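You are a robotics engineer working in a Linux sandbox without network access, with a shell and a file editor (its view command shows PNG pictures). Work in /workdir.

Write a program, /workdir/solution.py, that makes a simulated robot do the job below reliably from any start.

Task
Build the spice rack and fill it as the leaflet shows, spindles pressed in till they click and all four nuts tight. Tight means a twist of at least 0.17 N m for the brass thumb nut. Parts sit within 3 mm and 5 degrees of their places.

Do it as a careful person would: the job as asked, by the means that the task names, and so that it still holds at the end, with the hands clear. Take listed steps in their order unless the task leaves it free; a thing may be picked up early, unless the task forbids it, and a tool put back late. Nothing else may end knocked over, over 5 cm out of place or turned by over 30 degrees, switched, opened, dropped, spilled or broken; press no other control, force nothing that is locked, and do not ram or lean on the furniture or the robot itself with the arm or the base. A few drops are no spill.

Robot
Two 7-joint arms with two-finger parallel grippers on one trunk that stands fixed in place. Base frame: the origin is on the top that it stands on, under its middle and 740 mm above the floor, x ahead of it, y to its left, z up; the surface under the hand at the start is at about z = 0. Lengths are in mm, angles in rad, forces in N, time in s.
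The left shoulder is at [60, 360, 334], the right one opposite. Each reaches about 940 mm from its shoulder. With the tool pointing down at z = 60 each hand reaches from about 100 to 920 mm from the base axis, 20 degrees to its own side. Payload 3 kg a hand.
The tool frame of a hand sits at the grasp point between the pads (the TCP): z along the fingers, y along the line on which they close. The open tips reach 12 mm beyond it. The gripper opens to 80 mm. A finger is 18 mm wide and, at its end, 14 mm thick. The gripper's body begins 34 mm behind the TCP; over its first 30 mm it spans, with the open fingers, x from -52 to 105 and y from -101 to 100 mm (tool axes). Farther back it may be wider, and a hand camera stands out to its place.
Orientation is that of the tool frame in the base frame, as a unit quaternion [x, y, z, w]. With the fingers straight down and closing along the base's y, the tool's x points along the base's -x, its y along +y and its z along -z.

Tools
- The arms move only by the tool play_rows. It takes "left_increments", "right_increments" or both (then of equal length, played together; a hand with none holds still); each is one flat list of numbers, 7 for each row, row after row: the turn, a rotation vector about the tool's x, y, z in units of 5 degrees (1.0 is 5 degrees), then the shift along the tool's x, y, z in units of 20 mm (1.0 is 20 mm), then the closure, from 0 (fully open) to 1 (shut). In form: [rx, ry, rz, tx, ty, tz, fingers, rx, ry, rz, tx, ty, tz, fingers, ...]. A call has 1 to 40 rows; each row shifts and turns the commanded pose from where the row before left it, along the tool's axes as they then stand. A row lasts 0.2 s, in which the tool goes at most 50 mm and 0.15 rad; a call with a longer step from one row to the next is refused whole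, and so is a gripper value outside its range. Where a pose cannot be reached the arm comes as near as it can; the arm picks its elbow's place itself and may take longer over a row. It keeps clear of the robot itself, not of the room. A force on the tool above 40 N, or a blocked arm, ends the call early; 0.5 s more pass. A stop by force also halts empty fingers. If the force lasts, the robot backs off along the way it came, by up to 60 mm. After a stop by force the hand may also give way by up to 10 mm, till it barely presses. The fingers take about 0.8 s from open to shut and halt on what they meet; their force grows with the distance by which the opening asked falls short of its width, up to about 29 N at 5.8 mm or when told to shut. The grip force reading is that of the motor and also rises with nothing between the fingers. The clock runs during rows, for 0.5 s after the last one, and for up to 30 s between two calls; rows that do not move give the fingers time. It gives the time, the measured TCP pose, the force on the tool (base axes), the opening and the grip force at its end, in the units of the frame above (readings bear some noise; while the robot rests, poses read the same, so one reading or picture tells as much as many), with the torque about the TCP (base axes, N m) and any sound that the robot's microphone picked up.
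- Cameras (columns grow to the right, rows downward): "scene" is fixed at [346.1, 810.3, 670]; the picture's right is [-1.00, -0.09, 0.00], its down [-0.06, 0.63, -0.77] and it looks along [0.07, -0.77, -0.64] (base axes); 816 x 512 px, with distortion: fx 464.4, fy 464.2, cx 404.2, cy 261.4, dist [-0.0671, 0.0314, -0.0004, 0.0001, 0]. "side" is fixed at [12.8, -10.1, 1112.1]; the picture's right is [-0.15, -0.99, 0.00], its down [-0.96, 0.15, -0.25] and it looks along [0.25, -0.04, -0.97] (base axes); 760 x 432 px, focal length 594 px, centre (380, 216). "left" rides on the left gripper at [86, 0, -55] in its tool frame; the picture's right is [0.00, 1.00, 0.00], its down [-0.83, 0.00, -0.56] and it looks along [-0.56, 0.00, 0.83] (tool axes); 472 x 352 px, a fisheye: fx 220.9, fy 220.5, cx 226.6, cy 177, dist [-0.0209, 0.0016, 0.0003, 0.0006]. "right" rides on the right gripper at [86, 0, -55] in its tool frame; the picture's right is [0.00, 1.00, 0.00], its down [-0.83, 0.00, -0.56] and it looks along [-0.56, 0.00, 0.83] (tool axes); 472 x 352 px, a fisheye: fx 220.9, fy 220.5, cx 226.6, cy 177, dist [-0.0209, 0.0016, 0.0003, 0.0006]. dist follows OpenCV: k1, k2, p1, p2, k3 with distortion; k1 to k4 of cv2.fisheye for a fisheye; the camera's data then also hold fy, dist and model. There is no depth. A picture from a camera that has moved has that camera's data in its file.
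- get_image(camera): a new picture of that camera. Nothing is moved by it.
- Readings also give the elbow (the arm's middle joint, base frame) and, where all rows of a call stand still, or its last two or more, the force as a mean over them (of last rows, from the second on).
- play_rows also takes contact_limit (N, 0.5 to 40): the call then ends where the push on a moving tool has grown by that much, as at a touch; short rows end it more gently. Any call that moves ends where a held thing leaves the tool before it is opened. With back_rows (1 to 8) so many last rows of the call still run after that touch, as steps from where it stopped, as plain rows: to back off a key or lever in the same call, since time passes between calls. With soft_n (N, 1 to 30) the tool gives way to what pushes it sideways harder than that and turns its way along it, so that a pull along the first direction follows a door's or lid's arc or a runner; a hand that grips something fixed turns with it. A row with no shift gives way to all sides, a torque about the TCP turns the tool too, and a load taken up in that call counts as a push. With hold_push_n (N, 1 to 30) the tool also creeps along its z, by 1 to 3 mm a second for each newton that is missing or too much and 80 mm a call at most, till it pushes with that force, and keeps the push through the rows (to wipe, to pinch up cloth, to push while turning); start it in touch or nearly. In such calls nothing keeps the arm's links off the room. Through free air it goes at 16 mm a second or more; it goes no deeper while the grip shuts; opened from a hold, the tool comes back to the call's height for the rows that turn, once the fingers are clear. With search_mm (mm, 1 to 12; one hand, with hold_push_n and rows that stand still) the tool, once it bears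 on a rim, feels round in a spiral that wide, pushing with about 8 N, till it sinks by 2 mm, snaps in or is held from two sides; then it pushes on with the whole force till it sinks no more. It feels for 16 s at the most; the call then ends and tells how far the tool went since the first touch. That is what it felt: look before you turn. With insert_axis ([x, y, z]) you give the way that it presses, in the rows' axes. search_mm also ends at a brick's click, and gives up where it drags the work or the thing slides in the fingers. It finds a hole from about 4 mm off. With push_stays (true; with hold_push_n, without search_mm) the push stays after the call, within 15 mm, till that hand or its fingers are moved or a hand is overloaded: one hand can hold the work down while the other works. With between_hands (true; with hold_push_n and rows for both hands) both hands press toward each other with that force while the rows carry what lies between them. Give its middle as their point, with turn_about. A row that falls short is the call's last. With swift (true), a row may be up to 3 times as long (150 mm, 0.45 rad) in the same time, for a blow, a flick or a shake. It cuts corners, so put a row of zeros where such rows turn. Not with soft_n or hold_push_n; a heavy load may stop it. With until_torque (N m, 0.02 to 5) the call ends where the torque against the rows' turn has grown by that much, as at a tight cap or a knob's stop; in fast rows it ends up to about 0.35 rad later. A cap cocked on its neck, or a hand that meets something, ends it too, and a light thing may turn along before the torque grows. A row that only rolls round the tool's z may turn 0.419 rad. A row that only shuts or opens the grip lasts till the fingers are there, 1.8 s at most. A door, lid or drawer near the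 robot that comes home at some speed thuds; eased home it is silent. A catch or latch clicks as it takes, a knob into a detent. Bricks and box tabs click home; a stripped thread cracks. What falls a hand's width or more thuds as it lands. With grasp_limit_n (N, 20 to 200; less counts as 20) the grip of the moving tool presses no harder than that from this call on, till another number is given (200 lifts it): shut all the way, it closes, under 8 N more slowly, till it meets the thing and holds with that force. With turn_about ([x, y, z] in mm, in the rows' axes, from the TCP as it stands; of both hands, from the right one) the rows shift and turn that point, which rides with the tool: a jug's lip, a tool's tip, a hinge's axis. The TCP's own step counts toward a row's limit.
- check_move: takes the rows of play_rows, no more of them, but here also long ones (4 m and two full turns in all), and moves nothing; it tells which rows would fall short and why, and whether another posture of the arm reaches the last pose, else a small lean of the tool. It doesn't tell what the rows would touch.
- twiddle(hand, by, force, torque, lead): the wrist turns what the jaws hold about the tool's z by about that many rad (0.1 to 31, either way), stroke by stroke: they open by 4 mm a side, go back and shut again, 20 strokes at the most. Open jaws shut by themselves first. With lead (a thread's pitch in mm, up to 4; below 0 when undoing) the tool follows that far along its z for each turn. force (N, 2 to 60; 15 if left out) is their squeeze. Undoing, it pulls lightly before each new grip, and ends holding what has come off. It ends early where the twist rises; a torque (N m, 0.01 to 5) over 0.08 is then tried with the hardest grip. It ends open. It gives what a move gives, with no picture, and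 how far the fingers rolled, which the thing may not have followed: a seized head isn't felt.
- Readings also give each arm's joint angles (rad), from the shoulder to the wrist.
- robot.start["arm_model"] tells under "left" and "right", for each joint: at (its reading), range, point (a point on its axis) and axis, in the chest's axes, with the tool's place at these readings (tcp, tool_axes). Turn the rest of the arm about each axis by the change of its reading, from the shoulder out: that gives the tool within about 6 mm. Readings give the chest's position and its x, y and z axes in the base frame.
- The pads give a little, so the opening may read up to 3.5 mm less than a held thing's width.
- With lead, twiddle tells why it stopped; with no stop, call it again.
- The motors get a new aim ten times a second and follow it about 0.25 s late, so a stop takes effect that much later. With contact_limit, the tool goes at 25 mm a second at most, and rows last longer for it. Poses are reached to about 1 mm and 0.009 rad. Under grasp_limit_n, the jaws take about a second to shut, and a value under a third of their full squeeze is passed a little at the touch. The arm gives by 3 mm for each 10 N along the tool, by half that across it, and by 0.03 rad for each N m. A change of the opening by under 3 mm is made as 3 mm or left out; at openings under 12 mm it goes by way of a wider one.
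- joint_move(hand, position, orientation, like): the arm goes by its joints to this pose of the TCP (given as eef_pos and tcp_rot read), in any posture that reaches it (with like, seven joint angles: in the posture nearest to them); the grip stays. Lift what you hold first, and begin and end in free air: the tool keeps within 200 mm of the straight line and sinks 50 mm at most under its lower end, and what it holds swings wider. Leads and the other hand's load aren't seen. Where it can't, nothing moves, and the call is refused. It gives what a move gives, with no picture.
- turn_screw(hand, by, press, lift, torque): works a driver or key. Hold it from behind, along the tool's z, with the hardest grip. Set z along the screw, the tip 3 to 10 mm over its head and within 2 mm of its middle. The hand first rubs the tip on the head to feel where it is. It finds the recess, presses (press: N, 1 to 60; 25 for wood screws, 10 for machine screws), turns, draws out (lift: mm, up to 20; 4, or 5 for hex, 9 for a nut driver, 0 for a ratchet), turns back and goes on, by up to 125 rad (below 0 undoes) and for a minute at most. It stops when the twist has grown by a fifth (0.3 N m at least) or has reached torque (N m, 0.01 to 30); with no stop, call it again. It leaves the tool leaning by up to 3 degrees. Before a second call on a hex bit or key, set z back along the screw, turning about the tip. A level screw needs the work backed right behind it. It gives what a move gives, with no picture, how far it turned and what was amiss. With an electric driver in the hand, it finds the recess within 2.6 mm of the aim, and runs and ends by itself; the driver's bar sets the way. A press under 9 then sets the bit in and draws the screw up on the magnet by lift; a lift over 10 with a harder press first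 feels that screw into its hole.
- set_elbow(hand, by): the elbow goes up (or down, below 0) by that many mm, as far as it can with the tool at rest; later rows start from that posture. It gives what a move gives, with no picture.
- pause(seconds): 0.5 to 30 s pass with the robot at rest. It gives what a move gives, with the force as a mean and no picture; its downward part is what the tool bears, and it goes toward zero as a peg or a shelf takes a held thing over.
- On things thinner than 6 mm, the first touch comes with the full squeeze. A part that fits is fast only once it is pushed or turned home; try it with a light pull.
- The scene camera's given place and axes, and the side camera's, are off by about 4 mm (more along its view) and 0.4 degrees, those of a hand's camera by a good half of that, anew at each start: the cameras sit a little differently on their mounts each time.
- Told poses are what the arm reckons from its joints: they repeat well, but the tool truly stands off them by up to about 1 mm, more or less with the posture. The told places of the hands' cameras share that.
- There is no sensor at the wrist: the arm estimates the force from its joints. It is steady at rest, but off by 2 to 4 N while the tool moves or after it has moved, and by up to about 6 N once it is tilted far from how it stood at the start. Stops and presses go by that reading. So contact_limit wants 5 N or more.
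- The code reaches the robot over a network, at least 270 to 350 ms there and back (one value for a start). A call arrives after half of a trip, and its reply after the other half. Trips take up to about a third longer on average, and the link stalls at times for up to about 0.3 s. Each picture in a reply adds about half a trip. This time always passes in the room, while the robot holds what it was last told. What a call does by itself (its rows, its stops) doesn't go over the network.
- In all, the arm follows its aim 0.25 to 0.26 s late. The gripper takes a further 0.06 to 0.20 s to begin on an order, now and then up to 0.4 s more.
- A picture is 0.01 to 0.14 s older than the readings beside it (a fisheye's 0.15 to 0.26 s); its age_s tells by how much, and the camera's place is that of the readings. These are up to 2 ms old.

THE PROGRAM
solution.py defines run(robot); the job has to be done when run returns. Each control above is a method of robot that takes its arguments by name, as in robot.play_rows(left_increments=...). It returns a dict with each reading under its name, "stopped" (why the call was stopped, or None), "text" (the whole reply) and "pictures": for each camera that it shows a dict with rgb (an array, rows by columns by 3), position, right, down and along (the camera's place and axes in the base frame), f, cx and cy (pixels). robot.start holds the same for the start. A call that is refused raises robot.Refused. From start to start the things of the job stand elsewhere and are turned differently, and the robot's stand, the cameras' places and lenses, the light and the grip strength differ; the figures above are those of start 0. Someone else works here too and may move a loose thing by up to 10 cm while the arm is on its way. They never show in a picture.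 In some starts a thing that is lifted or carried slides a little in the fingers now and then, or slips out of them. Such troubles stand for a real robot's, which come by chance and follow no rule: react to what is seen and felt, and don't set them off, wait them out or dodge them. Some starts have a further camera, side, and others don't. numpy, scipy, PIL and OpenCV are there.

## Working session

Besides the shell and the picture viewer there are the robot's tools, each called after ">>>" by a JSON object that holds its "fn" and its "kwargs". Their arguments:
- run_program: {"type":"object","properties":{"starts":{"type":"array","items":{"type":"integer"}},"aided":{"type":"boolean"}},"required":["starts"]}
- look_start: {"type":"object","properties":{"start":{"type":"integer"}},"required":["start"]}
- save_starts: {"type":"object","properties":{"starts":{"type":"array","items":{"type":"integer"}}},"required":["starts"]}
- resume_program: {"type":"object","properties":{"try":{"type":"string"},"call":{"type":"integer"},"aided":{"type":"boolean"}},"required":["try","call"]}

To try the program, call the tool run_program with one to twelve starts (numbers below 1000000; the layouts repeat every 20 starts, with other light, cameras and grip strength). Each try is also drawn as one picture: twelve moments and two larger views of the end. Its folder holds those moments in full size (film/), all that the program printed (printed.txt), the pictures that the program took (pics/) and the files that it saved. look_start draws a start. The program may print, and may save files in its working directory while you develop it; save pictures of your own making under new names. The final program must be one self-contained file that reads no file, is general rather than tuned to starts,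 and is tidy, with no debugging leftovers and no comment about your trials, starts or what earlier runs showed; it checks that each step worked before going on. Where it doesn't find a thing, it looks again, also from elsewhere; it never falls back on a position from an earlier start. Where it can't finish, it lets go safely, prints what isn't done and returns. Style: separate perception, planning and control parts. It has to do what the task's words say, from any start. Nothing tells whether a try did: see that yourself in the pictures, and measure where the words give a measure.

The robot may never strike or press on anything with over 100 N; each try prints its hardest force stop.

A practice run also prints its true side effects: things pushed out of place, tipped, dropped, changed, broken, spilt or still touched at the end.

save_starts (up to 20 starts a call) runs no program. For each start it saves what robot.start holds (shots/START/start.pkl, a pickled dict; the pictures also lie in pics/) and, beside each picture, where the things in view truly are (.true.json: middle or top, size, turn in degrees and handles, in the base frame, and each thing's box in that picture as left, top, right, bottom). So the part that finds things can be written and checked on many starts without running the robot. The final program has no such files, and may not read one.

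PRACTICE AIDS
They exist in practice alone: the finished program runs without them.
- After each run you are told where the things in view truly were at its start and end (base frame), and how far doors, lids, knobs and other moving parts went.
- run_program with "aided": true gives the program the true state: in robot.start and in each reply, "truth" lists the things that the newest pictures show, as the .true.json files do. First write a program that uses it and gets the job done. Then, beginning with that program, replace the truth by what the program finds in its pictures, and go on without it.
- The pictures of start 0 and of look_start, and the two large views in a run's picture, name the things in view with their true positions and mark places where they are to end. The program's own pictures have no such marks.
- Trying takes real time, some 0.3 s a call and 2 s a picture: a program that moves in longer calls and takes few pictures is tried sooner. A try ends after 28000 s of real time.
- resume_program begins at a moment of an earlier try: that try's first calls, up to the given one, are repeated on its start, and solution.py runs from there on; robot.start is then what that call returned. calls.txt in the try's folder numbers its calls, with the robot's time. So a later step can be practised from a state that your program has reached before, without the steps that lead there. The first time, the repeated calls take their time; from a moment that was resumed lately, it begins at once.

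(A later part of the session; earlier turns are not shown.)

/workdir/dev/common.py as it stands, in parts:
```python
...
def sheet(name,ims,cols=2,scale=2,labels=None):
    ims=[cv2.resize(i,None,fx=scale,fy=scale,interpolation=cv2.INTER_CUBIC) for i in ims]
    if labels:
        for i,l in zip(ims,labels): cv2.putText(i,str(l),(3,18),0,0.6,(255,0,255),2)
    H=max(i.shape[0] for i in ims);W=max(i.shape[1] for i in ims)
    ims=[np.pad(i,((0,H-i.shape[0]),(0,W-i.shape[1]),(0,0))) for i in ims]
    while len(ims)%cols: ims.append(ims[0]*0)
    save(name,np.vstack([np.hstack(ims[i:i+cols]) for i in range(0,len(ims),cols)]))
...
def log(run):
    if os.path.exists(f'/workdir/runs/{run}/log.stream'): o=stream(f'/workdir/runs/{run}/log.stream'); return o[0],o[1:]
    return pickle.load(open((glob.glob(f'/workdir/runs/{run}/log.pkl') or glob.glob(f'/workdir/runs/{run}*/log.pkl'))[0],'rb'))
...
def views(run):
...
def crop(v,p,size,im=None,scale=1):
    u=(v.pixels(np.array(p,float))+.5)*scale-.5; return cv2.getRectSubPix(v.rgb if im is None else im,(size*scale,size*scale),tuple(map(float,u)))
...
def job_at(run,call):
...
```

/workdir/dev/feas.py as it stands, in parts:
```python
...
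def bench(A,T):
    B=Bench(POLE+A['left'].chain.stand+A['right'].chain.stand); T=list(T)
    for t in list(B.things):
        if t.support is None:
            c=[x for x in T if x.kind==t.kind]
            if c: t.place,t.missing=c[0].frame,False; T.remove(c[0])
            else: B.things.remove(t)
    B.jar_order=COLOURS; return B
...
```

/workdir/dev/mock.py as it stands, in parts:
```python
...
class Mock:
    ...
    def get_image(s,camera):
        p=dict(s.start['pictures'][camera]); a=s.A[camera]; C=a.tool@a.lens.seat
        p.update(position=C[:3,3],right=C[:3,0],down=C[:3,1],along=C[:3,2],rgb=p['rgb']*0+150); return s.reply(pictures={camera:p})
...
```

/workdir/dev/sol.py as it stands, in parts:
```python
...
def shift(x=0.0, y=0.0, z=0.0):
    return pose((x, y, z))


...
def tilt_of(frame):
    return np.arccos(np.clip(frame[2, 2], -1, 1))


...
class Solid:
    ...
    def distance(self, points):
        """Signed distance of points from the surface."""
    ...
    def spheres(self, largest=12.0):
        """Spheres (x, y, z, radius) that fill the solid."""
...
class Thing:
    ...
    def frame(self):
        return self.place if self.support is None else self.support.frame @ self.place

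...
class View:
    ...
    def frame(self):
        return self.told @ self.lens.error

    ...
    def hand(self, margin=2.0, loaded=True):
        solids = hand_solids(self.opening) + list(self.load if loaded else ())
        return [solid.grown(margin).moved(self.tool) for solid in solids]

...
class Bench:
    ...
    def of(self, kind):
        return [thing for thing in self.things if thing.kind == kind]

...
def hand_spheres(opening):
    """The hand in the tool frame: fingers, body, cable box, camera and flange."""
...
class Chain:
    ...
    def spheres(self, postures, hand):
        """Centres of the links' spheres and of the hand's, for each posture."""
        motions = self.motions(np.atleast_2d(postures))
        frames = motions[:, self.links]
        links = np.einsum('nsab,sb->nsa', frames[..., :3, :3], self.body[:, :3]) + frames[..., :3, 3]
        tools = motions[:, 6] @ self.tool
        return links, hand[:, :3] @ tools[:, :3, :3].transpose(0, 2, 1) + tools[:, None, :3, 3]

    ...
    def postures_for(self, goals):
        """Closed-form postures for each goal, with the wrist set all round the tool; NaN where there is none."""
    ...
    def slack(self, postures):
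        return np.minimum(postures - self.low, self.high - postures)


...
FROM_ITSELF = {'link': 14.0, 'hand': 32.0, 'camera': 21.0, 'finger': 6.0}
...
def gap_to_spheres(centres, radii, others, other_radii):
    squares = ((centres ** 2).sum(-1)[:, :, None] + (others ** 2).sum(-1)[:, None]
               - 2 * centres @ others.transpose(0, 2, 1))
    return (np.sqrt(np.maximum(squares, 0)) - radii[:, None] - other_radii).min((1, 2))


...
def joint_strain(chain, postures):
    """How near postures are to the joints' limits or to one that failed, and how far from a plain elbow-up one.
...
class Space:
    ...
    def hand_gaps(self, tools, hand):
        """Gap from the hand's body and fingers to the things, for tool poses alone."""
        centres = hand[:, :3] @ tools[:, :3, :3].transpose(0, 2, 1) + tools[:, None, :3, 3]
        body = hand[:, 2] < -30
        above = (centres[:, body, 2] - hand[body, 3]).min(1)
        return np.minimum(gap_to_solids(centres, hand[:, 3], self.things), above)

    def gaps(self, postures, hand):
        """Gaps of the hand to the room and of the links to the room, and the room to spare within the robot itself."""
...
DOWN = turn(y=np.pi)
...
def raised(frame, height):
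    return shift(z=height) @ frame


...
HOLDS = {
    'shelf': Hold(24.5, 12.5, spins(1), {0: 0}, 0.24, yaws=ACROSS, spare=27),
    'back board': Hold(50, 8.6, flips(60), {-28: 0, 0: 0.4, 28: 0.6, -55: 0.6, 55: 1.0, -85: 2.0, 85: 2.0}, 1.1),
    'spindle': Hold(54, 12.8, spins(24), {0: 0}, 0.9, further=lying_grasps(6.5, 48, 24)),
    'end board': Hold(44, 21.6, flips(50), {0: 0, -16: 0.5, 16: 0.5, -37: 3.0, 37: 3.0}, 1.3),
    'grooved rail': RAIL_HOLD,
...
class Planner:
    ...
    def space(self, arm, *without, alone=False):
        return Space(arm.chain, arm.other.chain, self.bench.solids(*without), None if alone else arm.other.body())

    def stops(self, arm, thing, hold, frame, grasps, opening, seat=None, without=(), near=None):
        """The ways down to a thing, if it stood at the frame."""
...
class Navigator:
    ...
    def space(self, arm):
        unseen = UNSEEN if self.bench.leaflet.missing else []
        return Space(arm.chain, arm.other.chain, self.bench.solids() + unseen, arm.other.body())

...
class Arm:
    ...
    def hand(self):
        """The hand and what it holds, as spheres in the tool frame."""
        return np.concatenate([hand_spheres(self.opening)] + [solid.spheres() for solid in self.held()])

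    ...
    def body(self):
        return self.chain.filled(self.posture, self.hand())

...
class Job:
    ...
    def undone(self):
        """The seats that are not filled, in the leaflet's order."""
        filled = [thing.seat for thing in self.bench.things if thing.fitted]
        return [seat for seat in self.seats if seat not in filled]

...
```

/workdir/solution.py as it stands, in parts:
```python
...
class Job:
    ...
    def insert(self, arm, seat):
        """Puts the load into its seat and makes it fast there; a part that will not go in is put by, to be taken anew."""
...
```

```bash
cd /workdir; python3 - <<'E'
import glob,re,collections,numpy as np
for f in sorted(glob.glob('runs/03[0-69]_*/notes.txt')):
    kind=None; lines=open(f).read().split('\n')
    for i,l in enumerate(lines):
        m=re.match(r'\[\d+ \d+s\] (.+) by (left|right) cost (\S+) stance \d tilt (\S+) x (\S+)',l)
        if m: kind=m; at=None
        m=re.search(r'spot \w+ rail .*(\[.*\])',l)
        if m: at=m[1]
        m=re.match(r'\[(\d+) \d+s\]   load z (\S+) pitch (\S+) (\S+)>(\S+) n(\d+)',l)
        if m and kind and 'rail' in kind[1] and (abs(float(m[3]))>1.2 or max(map(float,kind[4].split('>')))>0.3): print(f.split('/')[1],m[1],kind[1][:2],kind[2],'tilt',kind[4],'x',kind[5],at,'z',m[2],'pitch',m[3],m[4],m[5])
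E
```

```text
030_start106 216 gr left tilt 0.8>0.8 x 85 [ 96. 491.] z -0.2 pitch -0.3 1.00 0.99
030_start94 266 gr left tilt 0.5>0.5 x 0 [201. 576.] z -1.9 pitch -0.6 0.74 1.00
030_start98 433 bo left tilt 0.4>0.4 x 0 [229. 564.] z -0.5 pitch 0.2 0.80 1.00
034_start122 239 gr left tilt 0.6>0.6 x 0 [262. 425.] z 3.1 pitch -6.6 0.14 0.80
034_start125 239 bo right tilt 0.0>0.0 x 25 [168. 200.] z 0.2 pitch -2.2 0.45 0.87
034_start126 213 gr left tilt 0.8>0.8 x 85 [ 95. 491.] z -0.4 pitch -0.4 1.00 0.99
034_start130 241 bo left tilt 0.0>0.0 x 0 [493.  30.] z -2.2 pitch -1.9 0.03 1.00
034_start132 244 bo left tilt 0.4>0.4 x 0 [341. 399.] z 0.2 pitch 0.3 0.04 1.00
035_start134 307 gr left tilt 0.5>0.5 x 0 [201. 576.] z -0.9 pitch -0.2 0.73 1.00
035_start138 317 gr left tilt 0.5>0.5 x 0 [367. 494.] z -1.5 pitch -0.1 0.88 1.00
035_start138 346 bo left tilt 0.5>0.5 x 0 [228. 563.] z -1.3 pitch 0.3 0.69 1.00
035_start142 252 gr left tilt 0.6>0.6 x 0 [263. 425.] z 0.9 pitch -7.3 0.15 0.78
035_start145 239 bo right tilt 0.0>0.0 x 25 [168. 201.] z 0.4 pitch -1.7 0.57 0.86
036_start146 346 gr left tilt 0.8>0.8 x 85 [ 96. 491.] z 0.2 pitch 0.3 0.99 1.00
036_start152 273 bo left tilt 0.4>0.4 x 0 [340. 400.] z -0.8 pitch -0.2 0.27 1.00
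036_start154 272 gr left tilt 0.6>0.6 x 0 [200. 574.] z -2.3 pitch -0.9 0.37 1.00
039_start158 306 bo left tilt 0.4>0.4 x 0 [229. 564.] z -1.6 pitch 0.2 0.52 1.00
039_start159 214 gr left tilt 0.0>0.0 x 0 [383. 625.] z -3.7 pitch -1.8 0.00 0.92
039_start159 237 bo left tilt 0.2>0.2 x 0 [367. 444.] z 1.6 pitch 1.6 0.00 1.00
039_start162 236 gr left tilt 0.6>0.6 x 0 [262. 425.] z 2.4 pitch -3.1 0.09 0.37
039_start166 207 gr left tilt 0.8>0.8 x 85 [ 95. 490.] z -0.6 pitch -0.1 0.98 0.99
```

```bash
cd /workdir; sed -n 226,237p runs/039_start162/calls.txt | cut -c1-120; python3 - <<'E'
import sys; sys.path.insert(0,'dev')
from common import *
st,it=log('039_start162')
C=[(n,k) for n,k,r in it[229:233]]
open('solution.py','w').write('''
import numpy as np
CALLS=%r
def run(robot):
    robot.get_image(camera='left'); robot.get_image(camera='scene')
    for n,k in CALLS:
        r=getattr(robot,n)(**k); print(n,r['left_eef_pos'],r['left_opening'],r['stopped'])
        robot.get_image(camera='left'); robot.get_image(camera='scene')
'''%C)
E
```

```text
226 475.5 s play_rows
227 477.1 s play_rows
228 478.9 s play_rows
229 482.4 s joint_move
230 484.4 s joint_move
231 484.6 s get_image
232 487.8 s joint_move
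233 488.1 s get_image
234 491.5 s play_rows
235 492.6 s play_rows
236 494.6 s play_rows
237 496.0 s play_rows
```

>>> {"fn": "resume_program", "kwargs": {"try": "039_start162", "call": 229}}

```text
start 162: the program ran to its end; ended at 493 s after 14 calls; force stops 0; side effects: sr back rail is still touched; picture: runs/040_start162/film.png
truly, at the start (base frame, mm): rack shelf board middle [186.0, 98.0, 45.0], turned -180.0 degrees; end board middle [214.0, -2.0, 25.0], turned 59.0 degrees; end board middle [173.0, -273.0, 25.0], turned 63.0 degrees; bored rail middle [409.0, 372.0, 5.0], turned 5.0 degrees; grooved rail middle [262.0, 425.0, 5.0], turned -2.0 degrees; back board middle [434.0, -198.0, 46.0], turned -3.0 degrees; paprika jar middle [321.0, -406.0, 46.0], turned 77.0 degrees; turmeric jar middle [409.0, 93.0, 46.0], turned 24.0 degrees; oregano jar middle [104.0, -123.0, 46.0], turned -143.0 degrees; pepper jar middle [379.0, -11.0, 46.0], turned 8.0 degrees; gallery spindle middle [386.0, -148.0, 40.0], turned -93.0 degrees; gallery spindle middle [436.0, -150.0, 40.0], turned -93.0 degrees; gallery spindle middle [486.0, -153.0, 40.0], turned -93.0 degrees; brass thumb nut middle [193.0, 365.0, 9.0], turned 172.0 degrees; brass thumb nut middle [347.0, 492.0, 9.0], turned 9.0 degrees; brass thumb nut middle [386.0, 315.0, 9.0], turned -89.0 degrees
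truly, at the end (base frame, mm): rack shelf board middle [322.0, 179.0, 45.0], turned -151.0 degrees; end board middle [211.0, 117.0, 43.0], turned 29.0 degrees; end board middle [433.0, 241.0, 43.0], turned -151.0 degrees; bored rail middle [409.0, 372.0, 5.0], turned 5.0 degrees; grooved rail middle [340.0, 138.0, 178.0], turned -30.0 degrees; back board middle [341.0, 146.0, 42.0], turned -151.0 degrees; paprika jar middle [321.0, -406.0, 46.0], turned 77.0 degrees; turmeric jar middle [409.0, 93.0, 46.0], turned 24.0 degrees; oregano jar middle [104.0, -123.0, 46.0], turned -143.0 degrees; pepper jar middle [379.0, -11.0, 46.0], turned 8.0 degrees; gallery spindle middle [255.0, 185.0, 42.0], turned -47.0 degrees; gallery spindle middle [304.0, 212.0, 42.0], turned -46.0 degrees; gallery spindle middle [353.0, 240.0, 42.0], turned -46.0 degrees; brass thumb nut middle [193.0, 365.0, 9.0], turned 172.0 degrees; brass thumb nut middle [347.0, 492.0, 9.0], turned 9.0 degrees; brass thumb nut middle [386.0, 315.0, 9.0], turned -89.0 degrees
play_rows [431.8, 290.1, 264.5] 19.1 None
play_rows [442.6, 342.0, 334.3] 19.1 None
joint_move [428.1, 278.2, 248.9] 19.1 None
joint_move [340.1, 147.3, 184.9] 19.1 None
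```

>>> {"fn": "resume_program", "kwargs": {"try": "039_start162", "call": 226}}

```text
start 162: the program ran to its end; ended at 487 s after 14 calls; force stops 0; side effects: sr back rail is still touched; picture: runs/041_start162/film.png
truly, at the start (base frame, mm): rack shelf board middle [186.0, 98.0, 45.0], turned -180.0 degrees; end board middle [214.0, -2.0, 25.0], turned 59.0 degrees; end board middle [173.0, -273.0, 25.0], turned 63.0 degrees; bored rail middle [409.0, 372.0, 5.0], turned 5.0 degrees; grooved rail middle [262.0, 425.0, 5.0], turned -2.0 degrees; back board middle [434.0, -198.0, 46.0], turned -3.0 degrees; paprika jar middle [321.0, -406.0, 46.0], turned 77.0 degrees; turmeric jar middle [409.0, 93.0, 46.0], turned 24.0 degrees; oregano jar middle [104.0, -123.0, 46.0], turned -143.0 degrees; pepper jar middle [379.0, -11.0, 46.0], turned 8.0 degrees; gallery spindle middle [386.0, -148.0, 40.0], turned -93.0 degrees; gallery spindle middle [436.0, -150.0, 40.0], turned -93.0 degrees; gallery spindle middle [486.0, -153.0, 40.0], turned -93.0 degrees; brass thumb nut middle [193.0, 365.0, 9.0], turned 172.0 degrees; brass thumb nut middle [347.0, 492.0, 9.0], turned 9.0 degrees; brass thumb nut middle [386.0, 315.0, 9.0], turned -89.0 degrees
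truly, at the end (base frame, mm): rack shelf board middle [322.0, 179.0, 45.0], turned -151.0 degrees; end board middle [211.0, 117.0, 43.0], turned 29.0 degrees; end board middle [433.0, 241.0, 43.0], turned -151.0 degrees; bored rail middle [409.0, 372.0, 5.0], turned 5.0 degrees; grooved rail middle [340.0, 137.0, 177.0], turned -30.0 degrees; back board middle [341.0, 146.0, 42.0], turned -151.0 degrees; paprika jar middle [321.0, -406.0, 46.0], turned 77.0 degrees; turmeric jar middle [409.0, 93.0, 46.0], turned 24.0 degrees; oregano jar middle [104.0, -123.0, 46.0], turned -143.0 degrees; pepper jar middle [379.0, -11.0, 46.0], turned 8.0 degrees; gallery spindle middle [255.0, 185.0, 42.0], turned -47.0 degrees; gallery spindle middle [304.0, 212.0, 42.0], turned -46.0 degrees; gallery spindle middle [353.0, 240.0, 42.0], turned -46.0 degrees; brass thumb nut middle [193.0, 365.0, 9.0], turned 172.0 degrees; brass thumb nut middle [347.0, 492.0, 9.0], turned 9.0 degrees; brass thumb nut middle [386.0, 315.0, 9.0], turned -89.0 degrees
play_rows [261.9, 424.8, 36.7] 19.1 None
play_rows [261.9, 425.1, 124.6] 19.1 None
joint_move [428.5, 278.2, 247.9] 19.1 None
joint_move [340.2, 146.5, 184.8] 19.1 None
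```

```bash
cd /workdir; ls runs/041_start162/pics | grep png | tail -12; python3 - <<'E'
import glob,cv2,numpy as np
L=sorted(glob.glob('runs/041_start162/pics/*left.png'))[-5:]; S=sorted(glob.glob('runs/041_start162/pics/*scene.png'))[-5:]
top=np.hstack([cv2.imread(f)[:, 60:412] for f in L]); bot=np.hstack([cv2.imread(f)[120:472, 300:652] for f in S])
cv2.imwrite('dev/o.png',np.vstack([top,bot]))
E
```

```text
268_left.png
269_scene.png
271_left.png
272_scene.png
274_left.png
275_scene.png
277_left.png
278_scene.png
280_left.png
281_scene.png
```

View /workdir/dev/o.png

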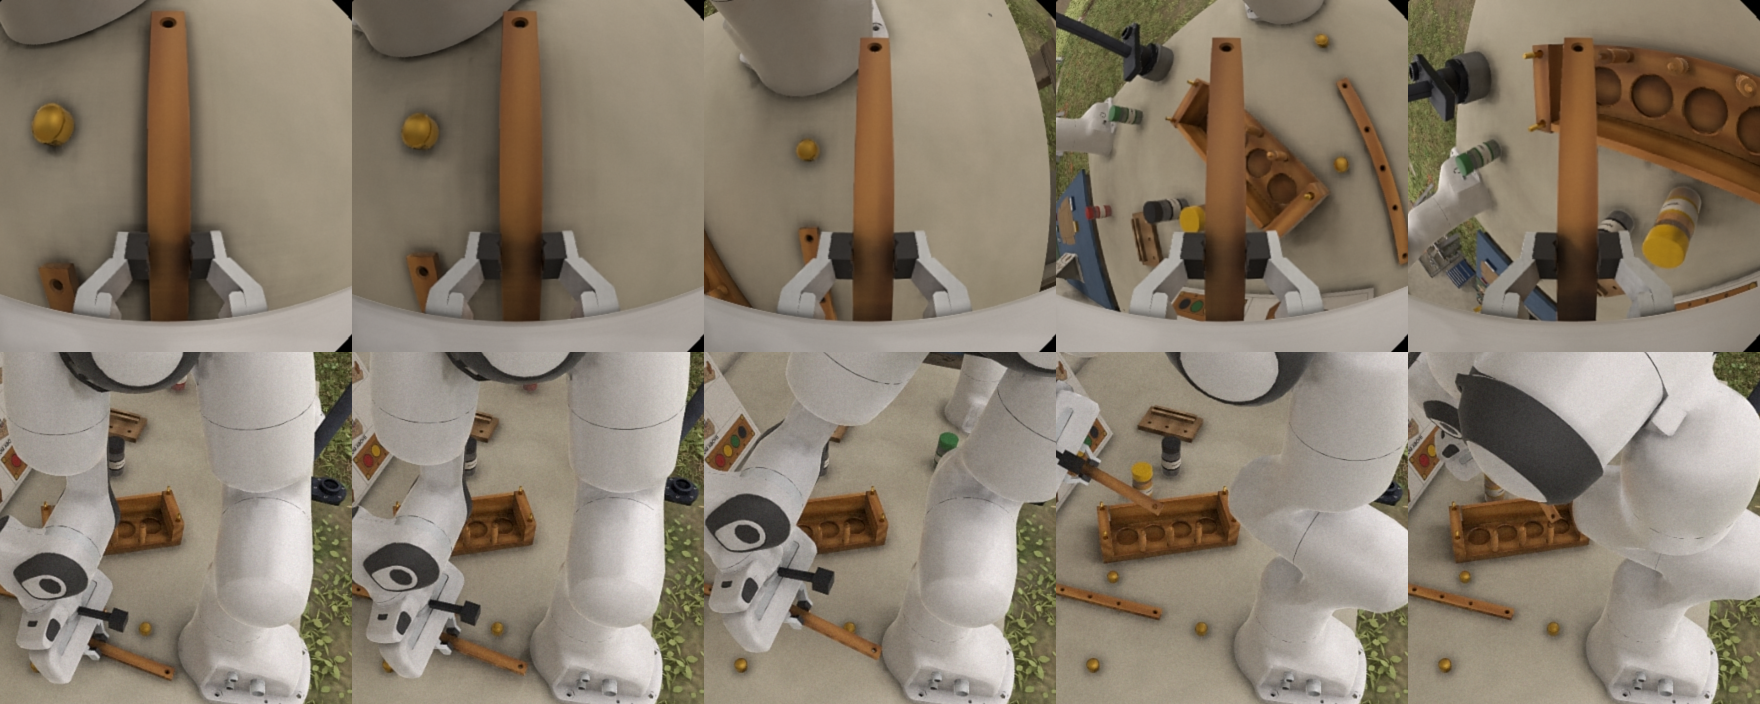

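```bash
cd /workdir/dev; sed -n 174,200p common.py; sed -n '/\[419 /,$p' ../runs/039_start159/notes.txt | cut -c1-130 | head -8; grep -h -B1 -A3 "143. 431\|144. 431\|143. 430" ../runs/035_start139/notes.txt | cut -c1-120 | head -12; cat > u32.py <<'E'
from common import *
import sol,sys,time
from sol import *
J=job_at('039_start159',426); P=J.planner
nut=[t for t in J.bench.of('nut') if not t.fitted][0]; print(nut.frame[:3,3],nut.stance,nut.fallen,[a.chain.shoulder for a in J.arms])
seat=J.undone()[0] if J.undone() else None; print(seat.kind if seat else None)
h=HOLDS['nut']
for dx,dy in((0,0),(1,1),(2,2),(4,4)):
  for arm in J.arms:
    S=P.stops(arm,nut,h,shift(dx,dy)@nut.frame,h.approaches,h.wide)
    print(dx,arm.name,[(round(float(tilt_of(DOWN@g)),2),round(s.cost,1)) for s,g in zip(S,h.grasps) if np.isfinite(s.cost)])
E
OMP_NUM_THREADS=1 python3 u32.py
```

```text
def job_at(run,call):
    "a Job with the bench of the last recorded state up to the call"
    import sol
    st=pickle.load(open(f'/workdir/runs/{run}/log.stream','rb'))
    rec=[r for r in stream(f'/workdir/runs/{run}/states.stream') if r[0]<=call and r[1]!='load'][-1]
    class R: start=st
    J=sol.Job(R); B=J.bench; B.things=[]
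    for row in rec[4]:
        kk,p,s,m,f=row[:5]
        t={'leaflet':B.leaflet,'shelf':B.shelf,'holder':B.holder}.get(kk) or sol.Thing(kk); t.place,t.missing,t.fitted=p,m,f
        t.support={'shelf':B.shelf,'holder':B.holder}.get(s); B.things.append(t)
    return J
[419 1235s]     twiddle: fingers rolled: 16.005 | strokes: 7
[419 1235s]   nut 16.0 [-1.2  0.9  0.1]
[421 1297s]     twiddle: fingers rolled: 16.005 | strokes: 7
[421 1297s]   nut 16.0 [-0.8  2.6  0.8]
[423 1333s]     twiddle: fingers rolled: 5.829 | strokes: 5 | stopped: torque
[423 1333s]   nut 5.8 [1.5 2.1 0.3]
[425 1348s]     twiddle: fingers rolled: 0.262 | strokes: 2 | stopped: torque
[426 1349s] SETBACK no hand gets the nut to its place
[143.54575457 429.74472563   0.        ] 0 False [array([ 60.1, 359.9, 333.9]), array([  60.1, -360.1,  333.9])]
back board
0 left []
0 right []
1 left [(1.0, np.float64(5.8))]
1 right []
2 left [(1.0, np.float64(5.6))]
2 right []
4 left [(1.0, np.float64(5.7)), (1.0, np.float64(5.2))]
4 right []
```

```bash
cd /workdir/dev; cat > u33.py <<'E'
from common import *
import sol,sys,time
from sol import *
J=job_at('039_start159',426); P=J.planner; arm=J.arms[0]
nut=[t for t in J.bench.of('nut') if not t.fitted][0]; h=HOLDS['nut']
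sp=P.space(arm,nut,alone=True); hand=hand_spheres(h.wide); ch=arm.chain
def parts(q):
    links,tool=ch.spheres(q[None],hand); radii=ch.body[:,3]
    centres, order = np.concatenate([links, tool], 1), np.append(ch.links, np.full(len(hand), 6))
    margins = np.append(np.full(len(radii), FROM_ITSELF['link']),np.select([hand[:, 2] > -30, hand[:, 0] > 40], [FROM_ITSELF['finger'], FROM_ITSELF['camera']],FROM_ITSELF['hand']))
    radii=np.append(radii,hand[:,3]); inner, far, outer = order <= 1, order >= 2, order >= 4
    o={}
    for i,s in enumerate(ch.stand):
        d=np.where(far,s.distance(centres[0])-radii-margins,999); o['stand%d'%i]=(round(d.min()),int(order[d.argmin()]),hand[d.argmin()-len(ch.links)].round().tolist() if order[d.argmin()]==6 else '')
    o['inner']=round(gap_to_spheres(centres[:, outer], (radii + margins)[outer], centres[:, inner], radii[inner])[0])
    o['slack']=round(ch.slack(q).min(),2); o['joint']=int(ch.slack(q).argmin()); return o
for g,c in zip(h.grasps,h.costs):
    t=tilt_of(DOWN@g)
    if t<0.7 or t>1.4: continue
    best=None
    tools=nut.frame@h.turns@g; gaps=sp.hand_gaps(tools,hand)
    for lift in (0,36):
      Q=ch.postures_for(np.array([raised(T,lift) for T in tools])); ok=np.isfinite(Q).all(-1)
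      idx=np.argwhere(ok); q=Q[ok]
      _,ol,spare=sp.gaps(q,hand); js=joint_strain(ch,q); m=np.where(np.isfinite(js)&(ol>10)&(gaps[idx[:,0]]>1.4),spare,-999); k=m.argmax()
      if m[k]>-25: print(np.round(g[:3,3],1),round(t,2),'lift',lift,'spare',round(m[k],1),'gap',round(gaps[idx[k,0]],1),'js',round(js[k],1),parts(q[k]))
E
OMP_NUM_THREADS=1 python3 u33.py 2>&1 | cut -c1-290 | sed 's/np.float64//g' | head -30
```

```text
[ 0.   0.  16.4] 0.76 lift 0 spare -24.6 gap 12.5 js 1.9 {'stand0': (-25, 6, [91.0, 0.0, -58.0, 22.0]), 'stand1': (-6, 6, [91.0, 0.0, -58.0, 22.0]), 'stand2': (16, 6, [91.0, 0.0, -58.0, 22.0]), 'stand3': (45, 6, [3.0, -26.0, 5.0, 7.0]), 'inner': 55, 'slack': (0.07), 'joint': 3}
[ 0.   0.  16.4] 0.76 lift 36 spare -22.4 gap 12.5 js 1.9 {'stand0': (-22, 6, [91.0, 0.0, -58.0, 22.0]), 'stand1': (-18, 6, [91.0, 0.0, -58.0, 22.0]), 'stand2': (34, 6, [91.0, 0.0, -58.0, 22.0]), 'stand3': (35, 6, [3.0, 26.0, 5.0, 7.0]), 'inner': 39, 'slack': (0.06), 'joint': 3}
[ 0.  0. 16.] 0.9 lift 0 spare -14.4 gap 3.0 js 0.9 {'stand0': (-14, 6, [91.0, 0.0, -58.0, 22.0]), 'stand1': (3, 6, [91.0, 0.0, -58.0, 22.0]), 'stand2': (31, 6, [91.0, 0.0, -58.0, 22.0]), 'stand3': (45, 6, [3.0, -26.0, 5.0, 7.0]), 'inner': 2, 'slack': (0.16), 'joint': 3}
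[ 0.  0. 16.] 0.9 lift 36 spare -8.5 gap 3.0 js 1.6 {'stand0': (-9, 6, [91.0, 0.0, -58.0, 22.0]), 'stand1': (-1, 6, [91.0, 0.0, -58.0, 22.0]), 'stand2': (45, 6, [91.0, 0.0, -58.0, 22.0]), 'stand3': (47, 6, [3.0, -26.0, 5.0, 7.0]), 'inner': 73, 'slack': (0.16), 'joint': 3}
[ 5.8  0.  14.1] 0.76 lift 0 spare -20.8 gap 10.2 js 1.8 {'stand0': (-21, 6, [91.0, 0.0, -58.0, 22.0]), 'stand1': (-1, 6, [91.0, 0.0, -58.0, 22.0]), 'stand2': (21, 6, [91.0, 0.0, -58.0, 22.0]), 'stand3': (51, 6, [3.0, -26.0, 5.0, 7.0]), 'inner': 61, 'slack': (0.09), 'joint': 3}
[ 5.8  0.  14.1] 0.76 lift 36 spare -19.0 gap 10.2 js 1.9 {'stand0': (-19, 6, [91.0, 0.0, -58.0, 22.0]), 'stand1': (-10, 6, [91.0, 0.0, -58.0, 22.0]), 'stand2': (35, 6, [91.0, 0.0, -58.0, 22.0]), 'stand3': (45, 6, [3.0, 26.0, 5.0, 7.0]), 'inner': 41, 'slack': (0.06), 'joint': 3}
[ 4.  0. 16.] 0.9 lift 0 spare -11.5 gap 3.0 js 1.0 {'stand0': (-12, 6, [91.0, 0.0, -58.0, 22.0]), 'stand1': (5, 6, [91.0, 0.0, -58.0, 22.0]), 'stand2': (35, 6, [91.0, 0.0, -58.0, 22.0]), 'stand3': (49, 6, [3.0, -26.0, 5.0, 7.0]), 'inner': 9, 'slack': (0.13), 'joint': 3}
[ 4.  0. 16.] 0.9 lift 36 spare -6.1 gap 3.0 js 1.5 {'stand0': (-6, 6, [91.0, 0.0, -58.0, 22.0]), 'stand1': (2, 6, [91.0, 0.0, -58.0, 22.0]), 'stand2': (48, 6, [91.0, 0.0, -58.0, 22.0]), 'stand3': (51, 6, [3.0, -26.0, 5.0, 7.0]), 'inner': 75, 'slack': (0.17), 'joint': 3}
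[ 4.   0.  18.5] 0.95 lift 0 spare -7.5 gap 2.2 js 0.8 {'stand0': (-8, 6, [91.0, 0.0, -58.0, 22.0]), 'stand1': (8, 6, [91.0, 0.0, -58.0, 22.0]), 'stand2': (40, 6, [91.0, 0.0, -58.0, 22.0]), 'stand3': (49, 6, [3.0, -26.0, 5.0, 7.0]), 'inner': 15, 'slack': (0.2), 'joint': 3}
[ 4.   0.  18.5] 0.95 lift 36 spare -1.1 gap 2.2 js 1.6 {'stand0': (-1, 6, [91.0, 0.0, -58.0, 22.0]), 'stand1': (6, 6, [91.0, 0.0, -58.0, 22.0]), 'stand2': (3, 6, [11.0, 78.0, -44.0, 10.0]), 'stand3': (10, 6, [-11.0, 65.0, -44.0, 10.0]), 'inner': 53, 'slack': (0.08), 'joint': 3}
[ 3.   0.  21.2] 1.0 lift 0 spare -3.5 gap 1.6 js 0.5 {'stand0': (-3, 6, [91.0, 0.0, -58.0, 22.0]), 'stand1': (12, 6, [91.0, 0.0, -58.0, 22.0]), 'stand2': (43, 6, [11.0, 65.0, -44.0, 10.0]), 'stand3': (22, 6, [11.0, 65.0, -44.0, 10.0]), 'inner': 61, 'slack': (0.2), 'joint': 3}
[ 3.   0.  21.2] 1.0 lift 36 spare 3.8 gap 1.6 js 1.1 {'stand0': (4, 6, [91.0, 0.0, -58.0, 22.0]), 'stand1': (10, 6, [91.0, 0.0, -58.0, 22.0]), 'stand2': (43, 6, [11.0, 65.0, -44.0, 10.0]), 'stand3': (35, 6, [3.0, 26.0, 5.0, 7.0]), 'inner': 70, 'slack': (0.18), 'joint': 3}
[ 6.   0.  21.2] 1.0 lift 0 spare -0.5 gap 1.6 js 0.5 {'stand0': (-1, 6, [91.0, 0.0, -58.0, 22.0]), 'stand1': (15, 6, [91.0, 0.0, -58.0, 22.0]), 'stand2': (46, 6, [11.0, 65.0, -44.0, 10.0]), 'stand3': (25, 6, [11.0, 65.0, -44.0, 10.0]), 'inner': 48, 'slack': (0.24), 'joint': 3}
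[ 6.   0.  21.2] 1.0 lift 36 spare 6.4 gap 1.6 js 1.0 {'stand0': (6, 6, [91.0, 0.0, -58.0, 22.0]), 'stand1': (13, 6, [91.0, 0.0, -58.0, 22.0]), 'stand2': (46, 6, [11.0, 65.0, -44.0, 10.0]), 'stand3': (37, 6, [3.0, 26.0, 5.0, 7.0]), 'inner': 71, 'slack': (0.19), 'joint': 3}
```

```bash
cd /workdir; sed -n '/\[20[0-9] /,/\[24[0-9] /p' runs/039_start171/notes.txt | grep -v "spot " | cut -c1-330 | head -30; cd dev; OMP_NUM_THREADS=1 python3 gaps.py 039_start171@211 039_start171@212 039_start171@213 039_start171@214 039_start171@215 039_start171@222 039_start171@224 2>&1 | cut -c1-200;  sed -n '/\[26[0-9] /,/\[31[0-9] /p' ../runs/039_start163/notes.txt | cut -c1-150 | head -24
```

```text
[200 442s]   down [ 0.  -0.1 -0.1]
[202 445s] end board by right cost 4.1 stance 0 tilt 0.1>0.1 x 16
[215 480s]     play_rows: right hand out of reach, approached as far as the arm can: row 9 (row 9: the arm would meet the robot's body; short by 7.0 mm and 0.0 rad)
[215 480s] SETBACK a pose was out of reach of the right arm
[216 482s] end board by right cost 4.6 stance 0 tilt 0.1>0.1 x 16
[224 505s]     play_rows: right hand out of reach, approached as far as the arm can: row 9 (row 9: the arm would meet the robot's body; short by 7.0 mm and 0.0 rad)
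[224 505s] SETBACK a pose was out of reach of the right arm
[225 507s] end board by right cost 4.6 stance 0 tilt 0.1>0.1 x 16
[225 507s] SETBACK the right arm finds no way
[225 507s] end board by right cost 5.3 stance 0 tilt 0.1>0.1 x 16
[225 507s] SETBACK the right arm finds no way
[225 507s] end board by right cost 5.6 stance 0 tilt 0.1>0.1 x 16
[225 507s] SETBACK the right arm finds no way
[225 507s] end board by right cost 5.8 stance 0 tilt 0.1>0.1 x -37
[234 558s]   grip 21.4 miss [0.2 0.1 0.4]
[242 572s]   load z 0.8 pitch -1.1 0.85>0.98 n162
039_start171@211 right [310. 260. 246.] [ 0.89  0.51  0.33  1.6  -0.07  1.13  0.48] 
     other 116 L6 [269. 316. 326.  30.] | ostand1 122 L6 [246. 321. 297.  10.] | ostand0 186 L6 [246. 321. 297.  10.]
039_start171@212 right [242. 307. 152.] [ 1.02  0.7   0.32  1.56 -0.12  0.98  1.11] 
     ostand1 45 L6 [161. 287. 220.  22.] | other 47 L4 [174. 244. 370.  54.] | ostand0 74 L6 [161. 287. 220.  22.]
039_start171@213 right [242. 307. 152.] [ 1.02  0.7   0.32  1.56 -0.12  0.98  1.11] 
     ostand1 45 L6 [161. 287. 220.  22.] | other 47 L4 [174. 244. 370.  54.] | ostand0 74 L6 [161. 287. 220.  22.]
039_start171@214 right [241. 306. 152.] [ 1.03  0.69  0.32  1.56 -0.12  0.98  1.12] 
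     ostand1 42 L6 [159. 288. 220.  22.] | other 45 L4 [172. 244. 370.  54.] | ostand0 73 L6 [159. 288. 220.  22.]
039_start171@215 right [241. 306.  71.] [ 1.05  0.83  0.29  1.55 -0.14  0.86  1.13] 
     ostand0 29 L6 [160. 288. 140.  22.] | ostand1 43 L6 [160. 288. 140.  22.] | other 48 L4 [173. 243. 290.  54.]
039_start171@222 right [241. 306. 152.] [ 0.55  0.98  0.99  1.52 -0.74  1.15  1.45] 
     ostand1 43 L6 [160. 288. 221.  22.] | ostand0 74 L6 [160. 288. 221.  22.] | other 79 L4 [199. 217. 369.  54.]
039_start171@224 right [240. 306.  72.] [ 0.6   1.09  0.91  1.5  -0.81  1.04  1.46] 
     ostand0 28 L6 [159. 288. 140.  22.] | ostand1 42 L6 [159. 288. 140.  22.] | ostand2 81 L6 [159. 288. 140.  22.]
[261 569s]   grip 19.2 miss [0.3 0.3 0.4]
[263 572s]     play_rows: heard: thud | stopped in row 5 (right hand): the held thing left the tool; the commanded pose is now the measured one
[263 572s] SETBACK the right arm did not get there: stopped in row 5 (right hand): the held thing left the tool; the commanded pose is now the measure
[293 626s]   spot grooved rail 0 0.77 0.44 [301. 399.]
[293 626s]   spot grooved rail 0 0.72 0.41 [306. 403.]
[293 626s]   spot grooved rail 0 0.65 0.41 [291. 393.]
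[293 626s] grooved rail by left cost 2.0 stance 0 tilt 0.5>0.5 x 0
[301 643s]   spot grooved rail 0 0.93 0.69 [304. 395.]
[301 643s]   spot grooved rail 0 0.86 0.65 [293. 388.]
[301 643s]   spot grooved rail 0 0.85 0.69 [312. 401.]
[301 643s]   spot grooved rail 0 0.70 0.68 [304. 395.]
[304 652s]   grip 9.8
[304 652s] SETBACK the jaws did not close on the grooved rail
[306 656s] grooved rail by left cost 2.1 stance 0 tilt 0.5>0.5 x 0
[313 666s]   spot grooved rail 0 0.93 0.69 [305. 393.]
```

```bash
cd /workdir/dev; cat > u34.py <<'E'
from common import *
import sol,sys
from sol import *
V,A,st=views('039_start163'); ims=[];lab=[]
for v in [v for v in V if 296<v.call<385][:8]:
    ims.append(crop(v,(306,393,10),200,cv2.resize(v.rgb,None,fx=2,fy=2,interpolation=cv2.INTER_CUBIC),2)); lab.append(v.call)
sheet('o.png',ims,4,1,lab)
E
OMP_NUM_THREADS=1 python3 u34.py
```

```text
(no output)
```

View /workdir/dev/o.png

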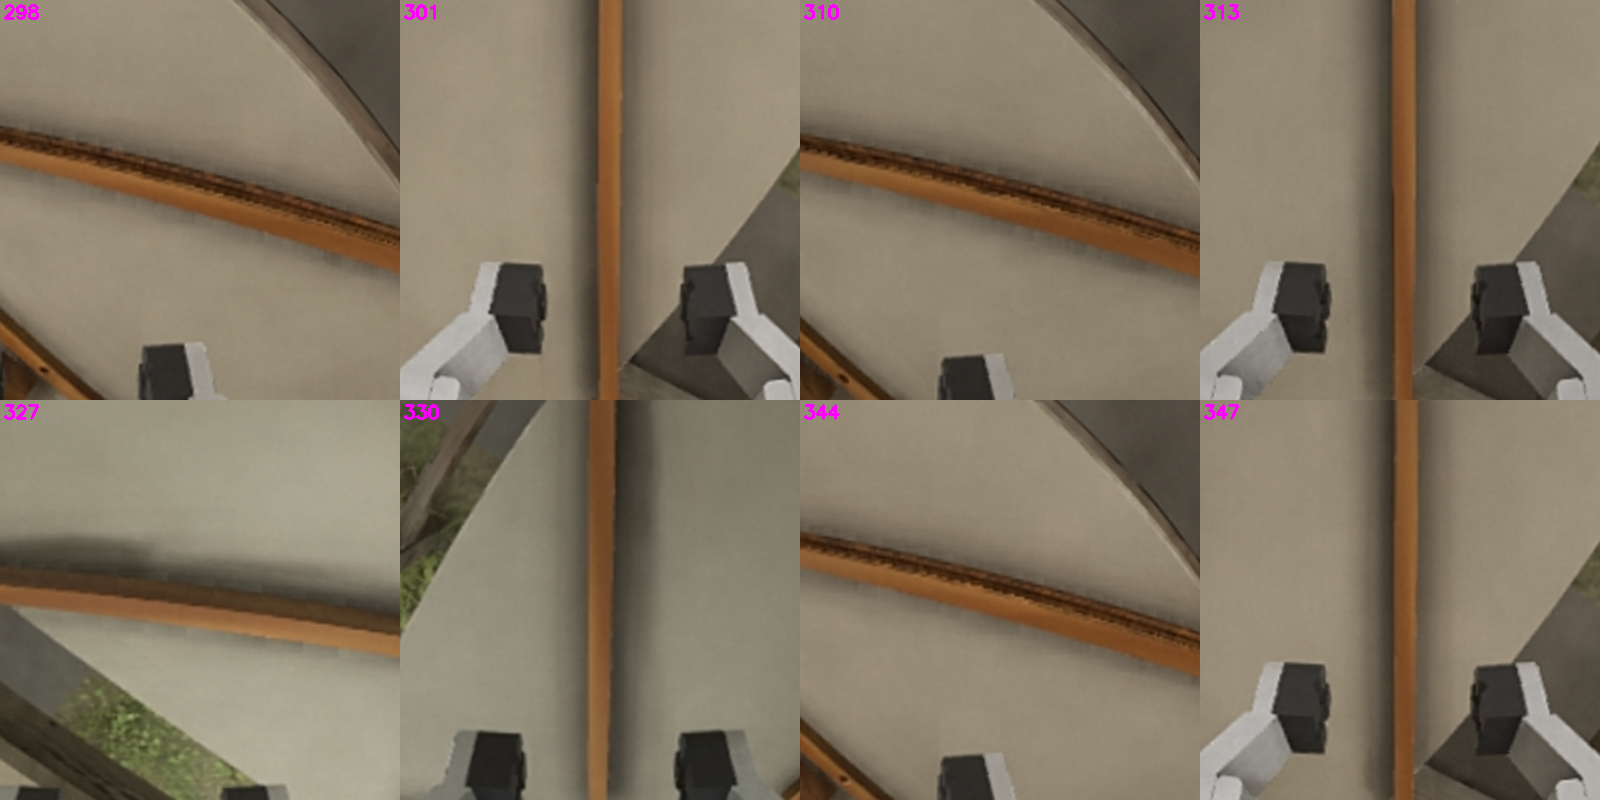

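```bash
cd /workdir && ls && wc -l src/*.py && cat dev/build.sh
```

```text
__pycache__
bak
dev
pics
runs
shots
solution.py
src
start0
   138 src/a_geometry.py
   115 src/b_parts.py
   167 src/c0_cameras.py
   147 src/c1_fit.py
   419 src/c2_search.py
   160 src/d_kinematics.py
   181 src/e_planning.py
   567 src/f_grasps.py
   157 src/g_control.py
   529 src/h_job.py
  2580 total
#!/bin/bash
# usage: build.sh [tail files in dev/...]   (no args = final file)
cd /workdir; cat src/*.py > dev/sol.py; cp dev/sol.py solution.py
for f in "$@"; do cat dev/$f.py >> solution.py; done
python3 -m py_compile solution.py
```

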